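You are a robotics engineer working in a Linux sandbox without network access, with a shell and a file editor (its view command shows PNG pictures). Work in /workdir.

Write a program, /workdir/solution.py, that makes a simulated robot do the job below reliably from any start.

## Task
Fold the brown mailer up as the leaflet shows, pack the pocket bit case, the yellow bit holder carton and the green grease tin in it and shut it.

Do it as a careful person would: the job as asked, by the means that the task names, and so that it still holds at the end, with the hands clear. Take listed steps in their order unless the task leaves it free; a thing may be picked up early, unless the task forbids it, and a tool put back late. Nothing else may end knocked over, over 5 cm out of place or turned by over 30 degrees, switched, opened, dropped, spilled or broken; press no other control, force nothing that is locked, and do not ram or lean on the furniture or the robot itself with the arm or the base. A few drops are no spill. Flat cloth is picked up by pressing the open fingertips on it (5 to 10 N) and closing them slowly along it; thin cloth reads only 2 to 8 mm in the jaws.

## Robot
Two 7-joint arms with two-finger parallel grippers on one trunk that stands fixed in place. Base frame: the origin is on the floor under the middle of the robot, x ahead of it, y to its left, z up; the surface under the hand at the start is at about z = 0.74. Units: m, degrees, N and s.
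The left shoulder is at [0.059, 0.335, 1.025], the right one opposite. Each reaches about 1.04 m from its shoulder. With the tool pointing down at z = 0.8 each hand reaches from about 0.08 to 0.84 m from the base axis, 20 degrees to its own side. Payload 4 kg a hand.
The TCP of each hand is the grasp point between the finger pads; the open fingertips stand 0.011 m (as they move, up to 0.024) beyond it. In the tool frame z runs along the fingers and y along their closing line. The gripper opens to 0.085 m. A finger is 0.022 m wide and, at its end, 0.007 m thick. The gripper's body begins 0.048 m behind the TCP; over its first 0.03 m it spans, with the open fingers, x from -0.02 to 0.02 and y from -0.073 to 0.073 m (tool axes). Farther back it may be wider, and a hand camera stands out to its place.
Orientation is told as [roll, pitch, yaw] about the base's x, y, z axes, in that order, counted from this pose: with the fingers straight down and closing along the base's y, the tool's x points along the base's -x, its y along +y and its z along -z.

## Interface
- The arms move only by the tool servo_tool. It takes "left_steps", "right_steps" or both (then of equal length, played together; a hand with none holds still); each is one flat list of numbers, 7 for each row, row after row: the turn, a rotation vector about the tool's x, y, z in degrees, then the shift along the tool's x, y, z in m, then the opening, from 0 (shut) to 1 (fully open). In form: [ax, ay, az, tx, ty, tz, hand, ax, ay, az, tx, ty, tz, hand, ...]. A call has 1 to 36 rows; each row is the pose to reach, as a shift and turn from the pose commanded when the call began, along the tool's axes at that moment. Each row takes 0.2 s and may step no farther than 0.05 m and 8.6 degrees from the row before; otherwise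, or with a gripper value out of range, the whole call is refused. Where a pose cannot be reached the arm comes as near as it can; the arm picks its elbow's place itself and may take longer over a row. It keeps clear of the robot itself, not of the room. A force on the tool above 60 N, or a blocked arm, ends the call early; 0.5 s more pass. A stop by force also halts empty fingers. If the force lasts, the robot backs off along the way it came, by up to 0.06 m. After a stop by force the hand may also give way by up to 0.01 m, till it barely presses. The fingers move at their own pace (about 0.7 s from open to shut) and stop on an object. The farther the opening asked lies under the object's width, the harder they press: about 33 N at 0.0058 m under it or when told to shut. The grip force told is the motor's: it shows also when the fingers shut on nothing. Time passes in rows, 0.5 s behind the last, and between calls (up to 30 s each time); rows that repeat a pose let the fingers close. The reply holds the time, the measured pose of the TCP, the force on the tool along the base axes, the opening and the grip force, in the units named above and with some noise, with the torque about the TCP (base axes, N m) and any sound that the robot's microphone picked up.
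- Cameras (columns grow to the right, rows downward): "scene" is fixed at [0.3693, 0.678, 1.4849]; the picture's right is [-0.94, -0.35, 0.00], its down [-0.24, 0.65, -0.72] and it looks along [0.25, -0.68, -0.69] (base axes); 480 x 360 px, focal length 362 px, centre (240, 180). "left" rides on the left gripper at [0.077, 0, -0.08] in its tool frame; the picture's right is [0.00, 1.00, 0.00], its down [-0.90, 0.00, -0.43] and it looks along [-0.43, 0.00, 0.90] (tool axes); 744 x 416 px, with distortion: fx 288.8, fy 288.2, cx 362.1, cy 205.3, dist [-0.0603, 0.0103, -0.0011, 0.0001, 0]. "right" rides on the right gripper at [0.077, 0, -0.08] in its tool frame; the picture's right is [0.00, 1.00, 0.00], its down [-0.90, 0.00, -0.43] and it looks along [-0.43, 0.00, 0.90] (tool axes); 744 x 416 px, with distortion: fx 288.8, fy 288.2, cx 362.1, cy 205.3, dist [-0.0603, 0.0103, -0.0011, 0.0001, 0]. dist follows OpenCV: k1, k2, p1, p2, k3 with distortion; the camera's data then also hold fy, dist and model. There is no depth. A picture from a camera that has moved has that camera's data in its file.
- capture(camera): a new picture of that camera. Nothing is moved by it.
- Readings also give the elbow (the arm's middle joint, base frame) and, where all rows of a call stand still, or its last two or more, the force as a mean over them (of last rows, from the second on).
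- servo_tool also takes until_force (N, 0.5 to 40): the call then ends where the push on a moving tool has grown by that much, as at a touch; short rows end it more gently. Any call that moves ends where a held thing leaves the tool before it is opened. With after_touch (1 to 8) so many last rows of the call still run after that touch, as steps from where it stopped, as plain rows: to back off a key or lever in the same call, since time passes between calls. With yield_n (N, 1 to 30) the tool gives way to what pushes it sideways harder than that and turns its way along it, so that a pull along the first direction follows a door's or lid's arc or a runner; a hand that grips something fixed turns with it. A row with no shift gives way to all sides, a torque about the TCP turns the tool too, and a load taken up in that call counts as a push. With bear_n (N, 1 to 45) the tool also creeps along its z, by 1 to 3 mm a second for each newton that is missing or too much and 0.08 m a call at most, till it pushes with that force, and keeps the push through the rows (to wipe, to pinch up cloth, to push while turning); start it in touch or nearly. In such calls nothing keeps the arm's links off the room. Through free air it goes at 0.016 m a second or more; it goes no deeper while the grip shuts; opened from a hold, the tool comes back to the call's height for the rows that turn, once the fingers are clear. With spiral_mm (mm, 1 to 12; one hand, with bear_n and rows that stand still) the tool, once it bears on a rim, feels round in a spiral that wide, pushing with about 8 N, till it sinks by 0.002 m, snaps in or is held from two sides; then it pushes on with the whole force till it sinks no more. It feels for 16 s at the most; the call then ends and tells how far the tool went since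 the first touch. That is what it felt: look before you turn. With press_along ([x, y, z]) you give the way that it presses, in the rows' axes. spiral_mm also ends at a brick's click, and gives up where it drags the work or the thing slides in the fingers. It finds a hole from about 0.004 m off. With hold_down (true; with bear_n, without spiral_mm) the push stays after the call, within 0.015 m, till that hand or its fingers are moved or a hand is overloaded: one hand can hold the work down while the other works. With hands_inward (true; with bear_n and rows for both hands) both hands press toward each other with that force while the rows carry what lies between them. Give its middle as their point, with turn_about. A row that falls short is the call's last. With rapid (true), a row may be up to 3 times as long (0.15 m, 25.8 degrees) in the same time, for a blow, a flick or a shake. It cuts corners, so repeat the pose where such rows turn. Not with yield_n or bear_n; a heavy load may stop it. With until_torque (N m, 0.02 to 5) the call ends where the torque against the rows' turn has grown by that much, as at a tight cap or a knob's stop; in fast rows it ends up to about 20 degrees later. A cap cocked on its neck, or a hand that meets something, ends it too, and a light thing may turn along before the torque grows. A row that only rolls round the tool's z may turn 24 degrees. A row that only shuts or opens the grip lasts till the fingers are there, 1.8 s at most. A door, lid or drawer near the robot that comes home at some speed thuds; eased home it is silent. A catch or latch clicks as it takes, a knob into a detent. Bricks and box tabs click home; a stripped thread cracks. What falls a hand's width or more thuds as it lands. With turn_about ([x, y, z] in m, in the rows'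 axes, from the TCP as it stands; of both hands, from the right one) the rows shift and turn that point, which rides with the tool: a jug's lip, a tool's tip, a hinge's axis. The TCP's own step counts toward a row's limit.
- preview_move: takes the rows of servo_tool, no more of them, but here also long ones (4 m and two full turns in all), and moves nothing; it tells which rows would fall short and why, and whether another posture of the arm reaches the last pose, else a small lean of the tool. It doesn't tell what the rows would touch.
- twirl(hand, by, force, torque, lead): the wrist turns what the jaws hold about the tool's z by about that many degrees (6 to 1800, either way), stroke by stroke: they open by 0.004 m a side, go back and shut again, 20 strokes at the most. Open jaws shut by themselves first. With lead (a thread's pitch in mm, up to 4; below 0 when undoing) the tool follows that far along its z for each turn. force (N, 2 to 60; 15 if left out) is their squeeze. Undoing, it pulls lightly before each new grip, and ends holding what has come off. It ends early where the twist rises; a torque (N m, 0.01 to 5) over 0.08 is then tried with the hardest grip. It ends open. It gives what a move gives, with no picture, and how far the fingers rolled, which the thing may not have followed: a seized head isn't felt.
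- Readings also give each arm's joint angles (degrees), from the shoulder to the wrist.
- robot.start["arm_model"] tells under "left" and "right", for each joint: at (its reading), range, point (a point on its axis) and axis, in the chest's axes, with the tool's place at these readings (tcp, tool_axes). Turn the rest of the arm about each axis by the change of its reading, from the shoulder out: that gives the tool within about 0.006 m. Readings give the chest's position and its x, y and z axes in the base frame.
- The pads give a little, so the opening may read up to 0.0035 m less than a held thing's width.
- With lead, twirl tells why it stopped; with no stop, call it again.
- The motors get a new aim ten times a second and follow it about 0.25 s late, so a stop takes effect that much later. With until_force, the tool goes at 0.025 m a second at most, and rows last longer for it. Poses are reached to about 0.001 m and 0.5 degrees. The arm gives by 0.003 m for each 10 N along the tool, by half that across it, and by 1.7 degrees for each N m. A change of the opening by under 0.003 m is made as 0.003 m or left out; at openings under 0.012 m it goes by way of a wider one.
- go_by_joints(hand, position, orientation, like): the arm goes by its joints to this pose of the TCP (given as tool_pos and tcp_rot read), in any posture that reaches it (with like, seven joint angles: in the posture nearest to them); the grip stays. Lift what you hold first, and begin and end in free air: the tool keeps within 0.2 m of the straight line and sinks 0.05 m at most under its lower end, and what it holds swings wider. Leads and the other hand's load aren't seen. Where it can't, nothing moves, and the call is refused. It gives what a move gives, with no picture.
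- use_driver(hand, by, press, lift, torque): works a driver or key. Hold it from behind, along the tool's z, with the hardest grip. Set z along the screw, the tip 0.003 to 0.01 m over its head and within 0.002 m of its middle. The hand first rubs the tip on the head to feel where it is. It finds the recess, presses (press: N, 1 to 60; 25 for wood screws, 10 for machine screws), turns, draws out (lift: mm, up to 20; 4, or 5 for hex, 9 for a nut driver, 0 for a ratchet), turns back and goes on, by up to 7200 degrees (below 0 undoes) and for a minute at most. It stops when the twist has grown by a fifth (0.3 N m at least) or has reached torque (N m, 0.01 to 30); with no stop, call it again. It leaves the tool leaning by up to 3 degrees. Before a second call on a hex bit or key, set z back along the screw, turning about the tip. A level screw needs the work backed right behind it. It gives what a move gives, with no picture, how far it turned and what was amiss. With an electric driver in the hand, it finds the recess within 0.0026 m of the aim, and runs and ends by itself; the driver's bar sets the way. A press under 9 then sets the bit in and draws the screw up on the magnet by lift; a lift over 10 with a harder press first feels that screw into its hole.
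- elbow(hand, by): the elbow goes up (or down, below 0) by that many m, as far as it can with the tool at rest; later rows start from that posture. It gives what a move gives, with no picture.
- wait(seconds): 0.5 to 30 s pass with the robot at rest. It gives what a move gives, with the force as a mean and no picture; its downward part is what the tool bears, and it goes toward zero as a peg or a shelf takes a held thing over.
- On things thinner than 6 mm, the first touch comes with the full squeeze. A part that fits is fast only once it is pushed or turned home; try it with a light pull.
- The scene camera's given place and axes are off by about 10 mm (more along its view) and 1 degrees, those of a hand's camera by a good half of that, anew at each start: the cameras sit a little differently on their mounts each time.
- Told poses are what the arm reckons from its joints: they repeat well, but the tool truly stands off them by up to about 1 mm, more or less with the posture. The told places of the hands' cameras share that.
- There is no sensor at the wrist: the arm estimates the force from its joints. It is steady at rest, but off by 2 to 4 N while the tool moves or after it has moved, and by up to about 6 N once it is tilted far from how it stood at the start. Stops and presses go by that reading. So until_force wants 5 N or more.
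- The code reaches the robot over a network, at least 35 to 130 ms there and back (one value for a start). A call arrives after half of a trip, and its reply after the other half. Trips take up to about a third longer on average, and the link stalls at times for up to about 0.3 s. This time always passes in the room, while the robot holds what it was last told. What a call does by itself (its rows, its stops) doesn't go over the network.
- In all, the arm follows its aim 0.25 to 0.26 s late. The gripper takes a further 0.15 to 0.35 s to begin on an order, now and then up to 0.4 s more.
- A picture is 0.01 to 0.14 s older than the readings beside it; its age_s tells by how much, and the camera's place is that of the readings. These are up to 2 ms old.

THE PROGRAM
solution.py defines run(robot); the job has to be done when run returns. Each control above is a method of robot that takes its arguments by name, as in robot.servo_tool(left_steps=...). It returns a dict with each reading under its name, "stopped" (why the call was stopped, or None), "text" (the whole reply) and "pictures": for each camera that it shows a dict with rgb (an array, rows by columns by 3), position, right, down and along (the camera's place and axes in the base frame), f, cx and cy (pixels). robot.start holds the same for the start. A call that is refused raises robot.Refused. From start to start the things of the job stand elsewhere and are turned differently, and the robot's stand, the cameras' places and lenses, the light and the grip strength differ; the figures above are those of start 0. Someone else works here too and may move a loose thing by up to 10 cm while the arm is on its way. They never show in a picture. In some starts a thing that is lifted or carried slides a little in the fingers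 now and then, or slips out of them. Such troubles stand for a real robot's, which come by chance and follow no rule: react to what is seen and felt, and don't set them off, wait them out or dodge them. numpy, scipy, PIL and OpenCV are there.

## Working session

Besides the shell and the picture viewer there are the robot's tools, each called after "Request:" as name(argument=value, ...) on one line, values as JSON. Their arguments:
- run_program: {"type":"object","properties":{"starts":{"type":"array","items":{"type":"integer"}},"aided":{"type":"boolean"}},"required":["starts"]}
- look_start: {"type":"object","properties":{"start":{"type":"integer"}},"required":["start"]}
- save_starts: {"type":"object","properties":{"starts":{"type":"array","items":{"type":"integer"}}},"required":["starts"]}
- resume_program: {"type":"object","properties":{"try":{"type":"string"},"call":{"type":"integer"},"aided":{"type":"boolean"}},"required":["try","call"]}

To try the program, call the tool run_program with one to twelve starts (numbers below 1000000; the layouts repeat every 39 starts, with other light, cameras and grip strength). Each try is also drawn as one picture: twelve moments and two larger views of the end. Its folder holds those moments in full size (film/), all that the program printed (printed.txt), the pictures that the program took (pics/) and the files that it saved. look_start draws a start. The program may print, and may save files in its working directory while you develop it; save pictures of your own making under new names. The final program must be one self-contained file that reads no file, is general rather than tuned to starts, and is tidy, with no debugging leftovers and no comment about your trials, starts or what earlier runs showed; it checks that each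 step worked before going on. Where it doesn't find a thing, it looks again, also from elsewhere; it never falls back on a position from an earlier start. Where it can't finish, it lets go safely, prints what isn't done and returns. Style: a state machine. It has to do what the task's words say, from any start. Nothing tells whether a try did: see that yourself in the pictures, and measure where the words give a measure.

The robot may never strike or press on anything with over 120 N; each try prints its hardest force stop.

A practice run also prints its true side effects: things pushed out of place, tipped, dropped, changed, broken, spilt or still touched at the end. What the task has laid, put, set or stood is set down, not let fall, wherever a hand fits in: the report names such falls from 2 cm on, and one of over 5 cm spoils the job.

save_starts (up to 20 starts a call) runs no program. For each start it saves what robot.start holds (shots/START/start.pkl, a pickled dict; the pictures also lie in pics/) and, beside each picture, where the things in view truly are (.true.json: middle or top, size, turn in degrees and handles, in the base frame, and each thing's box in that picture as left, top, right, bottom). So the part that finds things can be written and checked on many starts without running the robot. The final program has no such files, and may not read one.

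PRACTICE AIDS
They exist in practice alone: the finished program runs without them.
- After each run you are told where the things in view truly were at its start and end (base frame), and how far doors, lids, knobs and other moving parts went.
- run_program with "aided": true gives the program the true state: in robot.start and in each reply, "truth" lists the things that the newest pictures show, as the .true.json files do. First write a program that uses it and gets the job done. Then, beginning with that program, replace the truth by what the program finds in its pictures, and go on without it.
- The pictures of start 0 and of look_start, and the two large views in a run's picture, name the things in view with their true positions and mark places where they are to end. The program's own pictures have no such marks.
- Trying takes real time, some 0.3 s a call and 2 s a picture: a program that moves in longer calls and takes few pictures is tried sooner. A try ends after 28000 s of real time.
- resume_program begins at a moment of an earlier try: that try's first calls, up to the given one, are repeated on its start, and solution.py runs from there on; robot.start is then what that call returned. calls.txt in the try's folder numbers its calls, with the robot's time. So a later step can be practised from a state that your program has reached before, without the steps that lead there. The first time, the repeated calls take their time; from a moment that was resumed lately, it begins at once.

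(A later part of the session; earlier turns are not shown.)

```bash
cd /workdir; ls; ls dev runs; cat dev/base.py
```

```text
dev
pics
runs
shots
solution.py
start0
view
dev:
base.py
cam.py
kin.py
mont.py
sheet.py

runs:
003_start0
004_start0
005_start22
006_start1
007_start22
008_start31
009_start22
010_start22
011_start22
012_start22
013_start22
014_start22
015_start22
016_start22
017_start22
import numpy as np, cv2, json, pickle, time
from scipy.spatial.transform import Rotation as Rot
R0 = np.diag([-1.0, 1.0, -1.0])
HANDS = ('left', 'right')
def rpy2R(rpy): return Rot.from_euler('xyz', rpy, degrees=True).as_matrix() @ R0
def R2rpy(R): return Rot.from_matrix(R @ R0).as_euler('xyz', degrees=True)
def rot(ax, deg): return Rot.from_euler(ax, deg, degrees=True).as_matrix()
def V(*a): return np.array(a, float)
SHORT = {'front wall':'F','back wall':'B','lid':'LID','tuck flap':'T','left front ear':'lfe','left back ear':'lbe','right front ear':'rfe','right back ear':'rbe','left outer wall':'lo','left wall top':'lt','left inner wall':'li','right outer wall':'ro','right wall top':'rt','right inner wall':'ri','left lid wing':'lw','right lid wing':'rw'}
class Ctl:
    def __init__(s, robot):
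        s.r = robot; s.last = robot.start; s.log = []
        s.cmd = {h: s.meas(h) for h in HANDS}
        s.g = {h: min(1.0, robot.start[h + '_width'] / 0.085) for h in HANDS}
        for h in HANDS:
            if s.g[h] < 0.03: s.g[h] = 0.0
    def meas(s, h): return np.array(s.last[h + '_tool_pos']), rpy2R(s.last[h + '_tcp_rot'])
    def things(s):
        t = s.last.get('truth', [])
        if isinstance(t, dict): t = t.get('things', t)
        return {x['name']: x for x in t}
    def show(s, tag=''):
        th = s.things(); m = th.get('brown mailer')
        a = ' '.join(f"{v}={th['brown mailer '+k]['now']:.0f}" for k, v in SHORT.items() if 'brown mailer ' + k in th and abs(th['brown mailer '+k]['now'])>0.6)
        print(f"{tag} t={s.last['t']:.0f} FL={s.last['left_force']} FR={s.last['right_force']}", (m['centre'], m['yaw'], m['tilt']) if m else None, a)
    def cap(s, cam):
        r = s.r.capture(camera=cam); s.last = {**s.last, **r}; return r['pictures'][cam]
    def play(s, paths, **kw):
        n = max(len(p) for p in paths.values())
        for k in range(0, n, 36):
            args = {}; end = {}
            for h, path in paths.items():
                path = path + [path[-1]] * (n - len(path)); pc, Rc = s.cmd[h]; rows = []
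                for q, Q, g in path[k:k + 36]:
                    rows += list(np.degrees(Rot.from_matrix(Rc.T @ Q).as_rotvec())) + list(Rc.T @ (q - pc)) + [g]
                args[h + '_steps'] = [round(float(x), 6) for x in rows]; end[h] = (q, Q); s.g[h] = g
            s.last = s.r.servo_tool(**args, **kw)
            short = [l for l in s.last['text'].split('\n') if 'reach' in l]
            s.cmd.update(end)
            if s.last['stopped'] or short or 'bear_n' in kw:
                if s.last['stopped'] or short: print('STOP', str(s.last['stopped'])[:70], short)
                for h in paths: s.cmd[h] = s.meas(h)
                if s.last['stopped'] or short: break
        return s.last
    def line(s, a, b, v=0.04, w=8.0, n=1):
        (p0, Ra, g0), (p, R, g) = a, b
        rv = Rot.from_matrix(Ra.T @ R).as_rotvec()
        n = int(max(n, np.ceil(np.linalg.norm(p - p0) / v - 1e-6), np.ceil(np.degrees(np.linalg.norm(rv)) / w - 1e-6)))
        return [(p0 + (p - p0) * i / n, Ra @ Rot.from_rotvec(rv * i / n).as_matrix(), g0 + (g - g0) * i / n) for i in range(1, n + 1)]
    def path(s, h, ways, v=0.04, w=8.0):
        a = (*s.cmd[h], s.g[h]); out = []
        for b in ways:
            b = tuple(x if x is not None else y for x, y in zip(b, a))
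            out += s.line(a, b, v, w); a = b
        return out
    def go(s, h, p=None, R=None, g=None, v=0.04, w=8.0, **kw):
        return s.play({h: s.path(h, [(None if p is None else np.array(p, float), R, g)], v, w)}, **kw)
class Ex(Ctl):
    """experiment helpers in the mailer frame (mm)"""
    def frame(s, O=None, yaw=None):
        if O is None:
            m = s.things()['brown mailer']; O = m['centre']; yaw = m['yaw']
        s.O = V(O[0], O[1], 0.74); s.M = rot('z', yaw)
    def P(s, x, y, z): return s.O + s.M @ V(x, y, z) / 1000
    def T(s, yaw, tx=0, ty=0):
        """yaw as the robot's yaw for a mailer at -90; wrist leans toward +X by tx, toward +Y by ty"""
        return s.M @ rot('y', tx) @ rot('x', -ty) @ rot('z', yaw + 90) @ R0
    def tip(s, xyz, R): return s.P(*xyz) - R[:, 2] * 0.024
    def to(s, h, xyz, R=None, g=None, **kw):
        R = s.cmd[h][1] if R is None else R
        return s.go(h, s.tip(xyz, R), R, g, **kw)
    def at(s, h):
        p, R = s.meas(h); return s.M.T @ (p + R[:, 2] * 0.024 - s.O) * 1000
    def st(s, h, tag=''):
        th = s.things(); m = th.get('brown mailer')
        a = ' '.join(f"{v}={th['brown mailer '+k]['now']:.0f}" for k, v in SHORT.items() if 'brown mailer ' + k in th and abs(th['brown mailer '+k]['now'])>0.6)
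        mm = f"m={(s.M.T @ (V(*m['centre']) - s.O) * 1000).round(0)} {m['yaw']:.0f} {m['tilt']}" if m else ''
        print(tag, h[0], 'tip', s.at(h).round(1), 'F', (s.M.T @ V(*s.last[h + '_force'])).round(1), mm, a)
    def hold(s, h, n=15):
        R = s.cmd[h][1]
        return s.play({h: [(*s.cmd[h], s.g[h])] * 6}, bear_n=n, hold_down=True, press_along=list(map(float, R.T @ V(0, 0, -1))))
    def tos(s, h, pts, R=None, g=None, v=0.04, w=8.0, **kw):
        R = s.cmd[h][1] if R is None else R
        return s.play({h: s.path(h, [(s.tip(p, R), R, g) for p in pts], v, w)}, **kw)
    def wait(s, t): s.last = {**s.last, **s.r.wait(seconds=t)}
```

```bash
cd /workdir; cat dev/cam.py dev/kin.py dev/mont.py; cat shots/0/pics/*scene.true.json | head -150
```

```text
import numpy as np, cv2, json
def loadpic(path):
    d=json.load(open(path[:-4]+'.json')); d['rgb']=cv2.imread(path)[:,:,::-1].copy()
    for k in ('position','right','down','along'): d[k]=np.array(d[k])
    return d
def Kd(p):
    K=np.array([[p['f'],0,p['cx']],[0,p.get('fy',p['f']),p['cy']],[0,0,1.]])
    return K,np.array(p.get('dist',np.zeros(5)),float)
def axes(p): return np.array([p['right'],p['down'],p['along']])
def project(p,X):
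    X=np.asarray(X,float); c=(X.reshape(-1,3)-p['position'])@axes(p).T
    K,d=Kd(p); z=np.maximum(c[:,2],1e-4); x=c[:,0]/z; y=c[:,1]/z; r2=x*x+y*y
    f=1+d[0]*r2+d[1]*r2*r2+d[4]*r2**3
    xd=x*f+2*d[2]*x*y+d[3]*(r2+2*x*x); yd=y*f+d[2]*(r2+2*y*y)+2*d[3]*x*y
    return np.stack([K[0,0]*xd+K[0,2],K[1,1]*yd+K[1,2]],1).reshape(X.shape[:-1]+(2,))
def ray(p,uv):
    K,d=Kd(p); n=cv2.undistortPoints(np.array(uv,float).reshape(-1,1,2),K,d).reshape(-1,2)
    v=np.c_[n,np.ones(len(n))]@axes(p); return v/np.linalg.norm(v,axis=1)[:,None]
def onz(p,uv,z):
    v=ray(p,uv); return p['position']+v*((z-p['position'][2])/v[:,2])[:,None]
def tri(ps,uvs):
    A=np.zeros((3,3)); b=np.zeros(3)
    for p,uv in zip(ps,uvs):
        v=ray(p,uv)[0]; M=np.eye(3)-np.outer(v,v); A+=M; b+=M@p['position']
    return np.linalg.solve(A,b)
def warp(p,X):
    uv=project(p,X).astype(np.float32)
    return cv2.remap(p['rgb'],uv[...,0],uv[...,1],cv2.INTER_CUBIC)
import numpy as np
from scipy.spatial.transform import Rotation as Rot
def _rod(a, t):
    K = np.array([[0, -a[2], a[1]], [a[2], 0, -a[0]], [-a[1], a[0], 0]])
    return np.eye(3) + np.sin(t) * K + (1 - np.cos(t)) * K @ K
class Kin:
    def __init__(s, start, h):
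        m = start['arm_model'][h]; c = np.array(start['chest position'])
        s.at = np.array(m['at']); s.lim = np.array(m['range']); s.pt = np.array(m['point']) + c
        s.ax = np.array(m['axis']); s.ax /= np.linalg.norm(s.ax, axis=1)[:, None]
        s.tcp = np.array(m['tcp']) + c; s.R = np.array(m['tool_axes']).T
    def fk(s, q):
        R = np.eye(3); t = np.zeros(3); P = []; A = []
        for a, p, d in zip(s.ax, s.pt, np.radians(np.array(q) - s.at)):
            P.append(R @ p + t); A.append(R @ a)
            r = _rod(a, d); t = t + R @ (p - r @ p); R = R @ r
        return R @ s.tcp + t, R @ s.R, np.array(P), np.array(A)
    def ik(s, p, R, q, it=60, centre=0.0, margin=0.0):
        q = np.array(q, float)
        mid = s.lim.mean(1); half = (s.lim[:, 1] - s.lim[:, 0]) / 2
        for _ in range(it):
            x, X, P, A = s.fk(q)
            e = np.r_[p - x, 0.3 * Rot.from_matrix(R @ X.T).as_rotvec()]
            if np.linalg.norm(e) < 2e-4 and not centre: break
            J = np.vstack([np.cross(A, x - P).T, 0.3 * A.T])
            Ji = J.T @ np.linalg.inv(J @ J.T + 1e-4 * np.eye(6))
            u = (q - mid) / half
            dq = Ji @ e - centre * (np.eye(7) - Ji @ J) @ (u ** 7)
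            q = np.clip(q + np.degrees(dq * min(1, 0.3 / max(np.abs(dq).max(), 1e-9))), s.lim[:, 0] + margin, s.lim[:, 1] - margin)
        x, X, P, A = s.fk(q)
        return q, np.linalg.norm(np.r_[p - x, 0.3 * Rot.from_matrix(R @ X.T).as_rotvec()])
import sys, cv2, numpy as np
out=sys.argv[1]; cols=int(sys.argv[2]); fs=sys.argv[3:]
ims=[cv2.imread(f) for f in fs]
h=max(i.shape[0] for i in ims); w=max(i.shape[1] for i in ims)
o=[]
for f,i in zip(fs,ims):
    c=np.zeros((h,w,3),np.uint8); c[:i.shape[0],:i.shape[1]]=i
    cv2.putText(c,f.split('/')[-1][:-4],(4,16),0,0.55,(0,255,255),2); o.append(c)
while len(o)%cols: o.append(np.zeros((h,w,3),np.uint8))
cv2.imwrite(out,np.vstack([np.hstack(o[k:k+cols]) for k in range(0,len(o),cols)]))
{"time_s": 0.0, "things": [{"name": "brown mailer", "centre": [0.589, 0.017, 0.741], "size": [0.196, 0.103, 0.003], "yaw": -85.0, "tilt": 0, "foot_top_z": [0.74, 0.743], "box": [214, 166, 267, 222]}, {"name": "pocket bit case", "centre": [0.532, 0.337, 0.748], "size": [0.096, 0.048, 0.017], "yaw": -11.0, "tilt": 0, "foot_top_z": [0.74, 0.757], "box": [194, 276, 242, 317]}, {"name": "brown mailer inside", "top": [0.593, 0.018, 0.743], "size": [0.152, 0.076], "yaw": -85.0}, {"name": "yellow bit holder carton", "centre": [0.712, -0.355, 0.748], "size": [0.11, 0.036, 0.016], "yaw": 133.0, "tilt": 0, "foot_top_z": [0.74, 0.756]}, {"name": "green grease tin", "centre": [0.851, -0.303, 0.748], "size": [0.051, 0.051, 0.016], "yaw": -95.0, "tilt": 0, "foot_top_z": [0.74, 0.756], "box": [196, 105, 211, 117]}, {"name": "brown mailer left inner wall", "centre": [0.572, 0.208, 0.741], "handles": [[0.57, 0.229, 0.741]], "moves": "turns", "axis": [1.0, 0.09, 0.0], "pivot": [0.574, 0.18, 0.741], "now": -0.0, "shut_open": [90.0, 0.0], "box": [202, 233, 245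, 260]}, {"name": "brown mailer left front ear", "centre": [0.5, 0.127, 0.741], "handles": [[0.502, 0.144, 0.741]], "moves": "turns", "axis": [1.0, 0.09, 0.0], "pivot": [0.5, 0.104, 0.741], "now": -0.0, "shut_open": [90.0, 0.0], "box": [250, 221, 273, 239]}, {"name": "brown mailer left wall top", "centre": [0.575, 0.176, 0.741], "moves": "turns", "axis": [1.0, 0.09, 0.0], "pivot": [0.575, 0.173, 0.741], "now": -0.0, "shut_open": [90.0, 0.0], "box": [208, 231, 246, 241]}, {"name": "brown mailer left outer wall", "centre": [0.578, 0.144, 0.741], "moves": "turns", "axis": [1.0, 0.09, 0.0], "pivot": [0.58, 0.115, 0.741], "now": -0.0, "shut_open": [90.0, 0.0], "box": [207, 214, 252, 240]}, {"name": "brown mailer left back ear", "centre": [0.657, 0.141, 0.741], "handles": [[0.652, 0.158, 0.741]], "moves": "turns", "axis": [1.0, 0.09, 0.0], "pivot": [0.662, 0.119, 0.741], "now": 0.0, "shut_open": [90.0, 0.0], "box": [193, 209, 214, 226]}, {"name": "brown mailer front wall", "centre": [0.509, 0.01, 0.741], "moves": "turns", "axis": [-0.09, 1.0, 0.0], "pivot": [0.538, 0.013, 0.741], "now": 0.0, "shut_open": [90.0, 0.0], "box": [252, 173, 286, 226]}, {"name": "brown mailer right inner wall", "centre": [0.607, -0.173, 0.741], "handles": [[0.609, -0.194, 0.741]], "moves": "turns", "axis": [-1.0, -0.09, 0.0], "pivot": [0.604, -0.145, 0.741], "now": -0.0, "shut_open": [90.0, 0.0], "box": [240, 146, 273, 158]}, {"name": "orange stubby screwdriver", "centre": [0.579, -0.505, 0.753], "size": [0.029, 0.025, 0.096], "yaw": 7.0, "tilt": 90, "foot_top_z": [0.74, 0.765], "box": [286, 90, 295, 105]}, {"name": "brown mailer right wall top", "centre": [0.604, -0.142, 0.741], "moves": "turns", "axis": [-1.0, -0.09, 0.0], "pivot": [0.604, -0.138, 0.741], "now": -0.0, "shut_open": [90.0, 0.0]}, {"name":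 "brown mailer right front ear", "centre": [0.521, -0.107, 0.741], "handles": [[0.527, -0.123, 0.741]], "moves": "turns", "axis": [-1.0, -0.09, 0.0], "pivot": [0.517, -0.085, 0.741], "now": -0.0, "shut_open": [90.0, 0.0], "box": [268, 163, 286, 176]}, {"name": "brown mailer back wall", "centre": [0.67, 0.025, 0.741], "moves": "turns", "axis": [0.09, -1.0, 0.0], "pivot": [0.641, 0.022, 0.741], "now": -0.0, "shut_open": [90.0, 0.0], "box": [194, 163, 234, 213]}]}
```

View /workdir/start0/pics/000_scene.png

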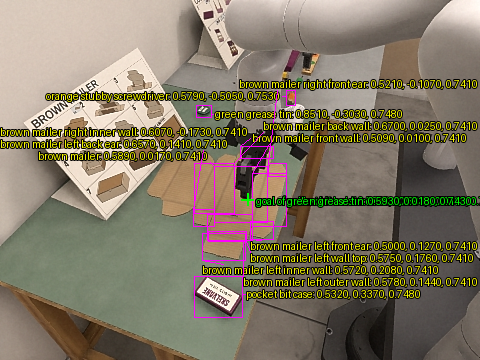

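View /workdir/start0/pics/000_left.png

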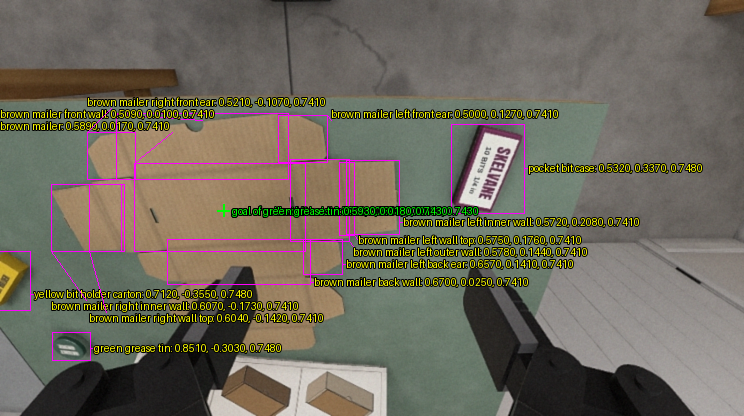

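View /workdir/runs/017_start22/film.png

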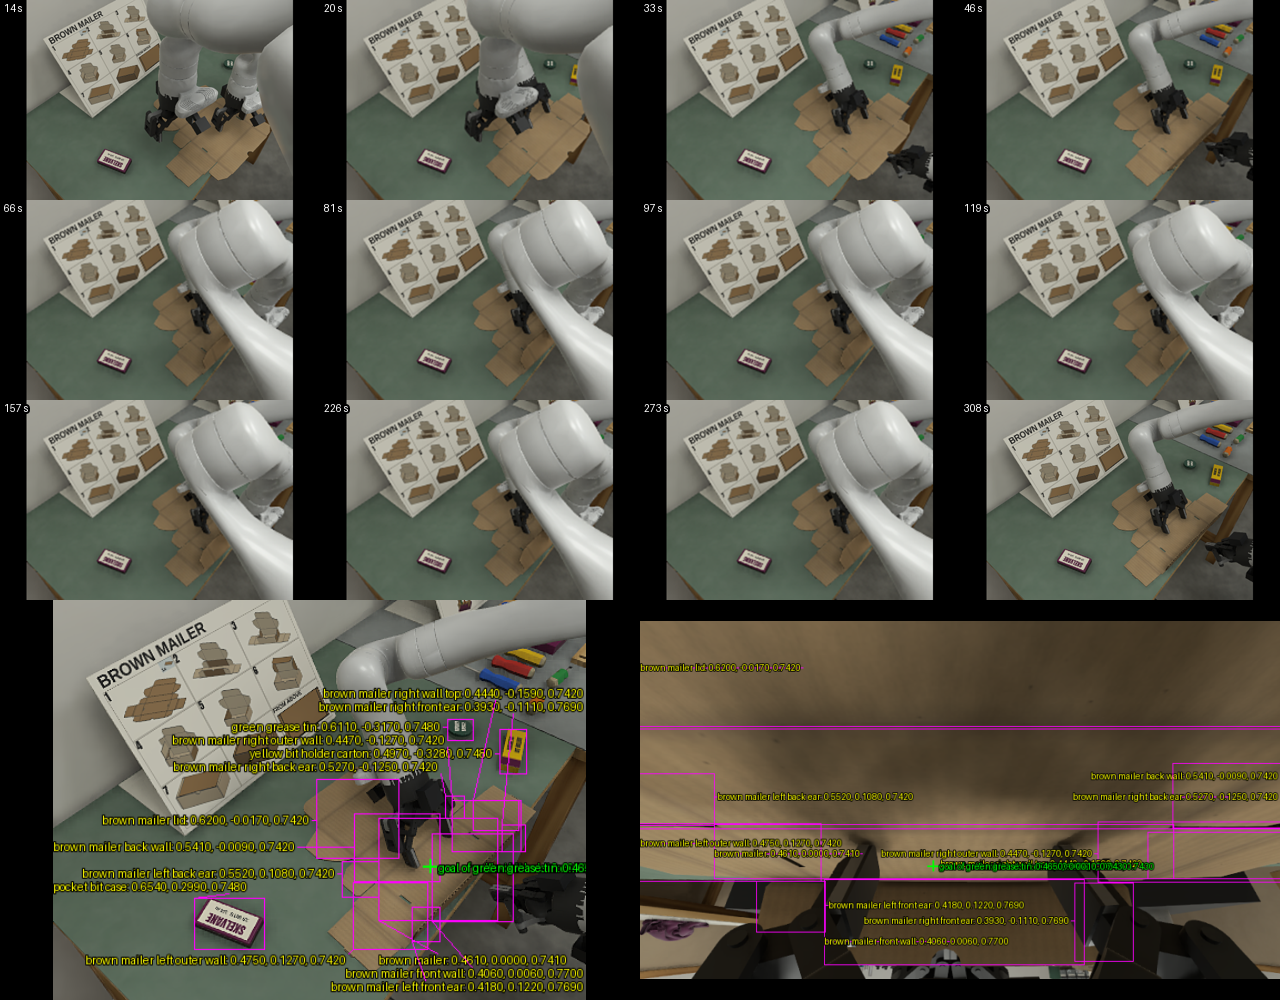

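```bash
cd /workdir; ls view | head -100; ls runs/017_start22 runs/017_start22/pics | head -60; sed -n '/^def run/,$p' solution.py; cat runs/017_start22/printed.txt
```

```text
leaflet.png
m.png
ortho0.png
ortho1.png
scene_0.png
scene_12.png
scene_24.png
scene_36.png
runs/017_start22:
calls.txt
film
film.png
pics
printed.txt
solution.py

runs/017_start22/pics:
014_scene.json
014_scene.png
def run(robot):
    c = Ex(robot); c.frame(); T = c.T
    c.to('right', (100, 10, 150), T(-120, 0), 1.0)
    R = T(-180, 0, 35)
    c.go('right', c.P(10, 28, 40) - R[:, 2] * 0.011, R, 1.0)
    c.go('right', c.P(10, 28, 12) - R[:, 2] * 0.011, R, 1.0)
    c.hold('right', 40); c.st('right'); c.frame()
    def pose(th, r=45):
        b = np.clip(100 - th, 10, 50); R = T(0, 0, -b); t = np.radians(th)
        q = c.P(0, -51.5 - r * np.cos(t) - 1.4 * np.sin(t), 1.4 + r * np.sin(t) - 1.4 * np.cos(t))
        return q - R @ V(-0.011, 0, 0.024), R, 0.0
    def arc(a, b, q=False):
        n = int(abs(b - a) / 6) + 1
        c.play({'left': c.path('left', [pose(t) for t in np.linspace(a, b, n + 1)], 0.01)})
        if not q: c.st('left', b)
    c.to('left', (-40, -130, 100), T(0, 0, -25), 0.0)
    c.to('left', (-20, -130, -35)); c.play({'left': c.path('left', [pose(-25)])})
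    arc(-25, 120, 1); arc(120, 50); c.frame()
    for a, t in ((120, 0), (120, 10), (138, 0), (138, 0), (138, 0), (138, 3), (138, 10), (138, 30), (138, 90), (143, 0), (143, 30)):
        arc(50, a); t0 = time.time()
        for k in range(0, t, 30): c.wait(min(30, t))
        print('dwell', t, end=' '); arc(a, 50)
 r tip [ 9.8 20.1 -2.7] F [ 9.7 -9.2 41.6] m=[0. 0. 1.] -96 0 
50 l tip [  0.1 -88.   26.3] F [-0.1  0.9 -0.2] m=[-1.  2.  1.] -96 0 F=65 lo=1 ro=1
120 l tip [  0.7 -41.1  39.9] F [ 2.  -3.4  1.5] m=[-1. -0.  1.] -96 0 F=119 lo=1 ro=1
dwell 0 50 l tip [ -0.1 -88.   27. ] F [-0.6 -0.2 -1.1] m=[-1.  1.  1.] -96 0 F=67 lo=1 ro=1
120 l tip [  0.6 -41.2  39.9] F [ 0.8 -3.  -0.1] m=[-1.  1.  1.] -96 0 F=118 lo=1 ro=1
dwell 10 50 l tip [ -0.5 -88.1  26.4] F [-2.8 -1.8 -1.6] m=[-1.  1.  1.] -96 0 F=70 lo=1 ro=1
138 l tip [  0.4 -30.4  32.1] F [ 0.7 -3.7  3.7] m=[-1.  1.  1.] -96 0 F=135 lfe=-1 rfe=-1
dwell 0 50 l tip [  0.  -88.   26.3] F [-0.9 -1.1 -0.8] m=[-1.  1.  1.] -96 0 F=74 lfe=-1 rfe=-1
138 l tip [  0.2 -30.2  31.8] F [ 0.5 -3.3  2.4] m=[-1.  1.  1.] -96 0 F=135 lfe=-2 rfe=-2
dwell 0 50 l tip [ -0.2 -88.7  26.2] F [ 0.7 -0.8 -1.6] m=[-1.  1.  1.] -96 0 F=76 lfe=-1 rfe=-1
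138 l tip [  0.  -30.1  31.8] F [ 0.2 -3.6  3.3] m=[-1.  1.  1.] -96 0 F=135 lfe=-2 rfe=-2
dwell 0 50 l tip [  0.2 -89.3  26.3] F [-0.9 -2.  -1.9] m=[-1.  1.  1.] -96 0 F=77 lfe=-1 rfe=-1
138 l tip [  0.2 -29.8  31.7] F [ 1.  -3.9  2.5] m=[-1.  2.  1.] -96 0 F=135 lfe=-2 rfe=-2
dwell 3 50 l tip [ -0.1 -88.7  26.8] F [-0.7 -2.6 -2.7] m=[-1.  2.  1.] -96 0 F=80 lfe=-1 rfe=-1
138 l tip [  0.3 -30.   32. ] F [ 1.4 -3.4  2.5] m=[-1.  2.  1.] -96 0 F=135 lfe=-2 rfe=-2
dwell 10 50 l tip [ -0.4 -88.3  26.4] F [-1.7  0.8 -0.1] m=[-2.  2.  1.] -96 0 F=80 lfe=-1 rfe=-1
138 l tip [ -0.1 -30.   31.9] F [-0.7 -3.2  0.9] m=[-2.  2.  1.] -96 0 F=135 lfe=-1 rfe=-1
dwell 30 50 l tip [  0.  -88.1  26.5] F [-1.9 -0.4 -2.1] m=[-2.  2.  1.] -96 0 F=80 lfe=-1 rfe=-1
138 l tip [ -0.3 -29.6  31.5] F [ 1.3 -3.2  3.9] m=[-2.  3.  1.] -96 0 F=135 lfe=-2 rfe=-2
dwell 90 50 l tip [ -0.5 -88.   26.4] F [ 0.2 -1.7 -2.6] m=[-2.  4.  1.] -96 0 F=80 lfe=-1 rfe=-1
143 l tip [  0.1 -27.7  30.1] F [ 0.3 -4.   4.3] m=[-2.  4.  1.] -96 0 F=137 lfe=-4 rfe=-4
dwell 0 50 l tip [ -0.2 -89.   26.6] F [ 0.2 -1.2 -0.7] m=[-2.  4.  1.] -96 0 F=81 lfe=-1 rfe=-1
143 l tip [  0.4 -27.7  30.1] F [-0.8 -3.1  5.8] m=[-3.  4.  1.] -96 0 F=137 lfe=-4 rfe=-4
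dwell 30 50 l tip [ -0.4 -88.6  25.9] F [ 0.2 -1.4 -0.6] m=[-3.  4.  1.] -96 0 F=82 lfe=-1 rfe=-1
```

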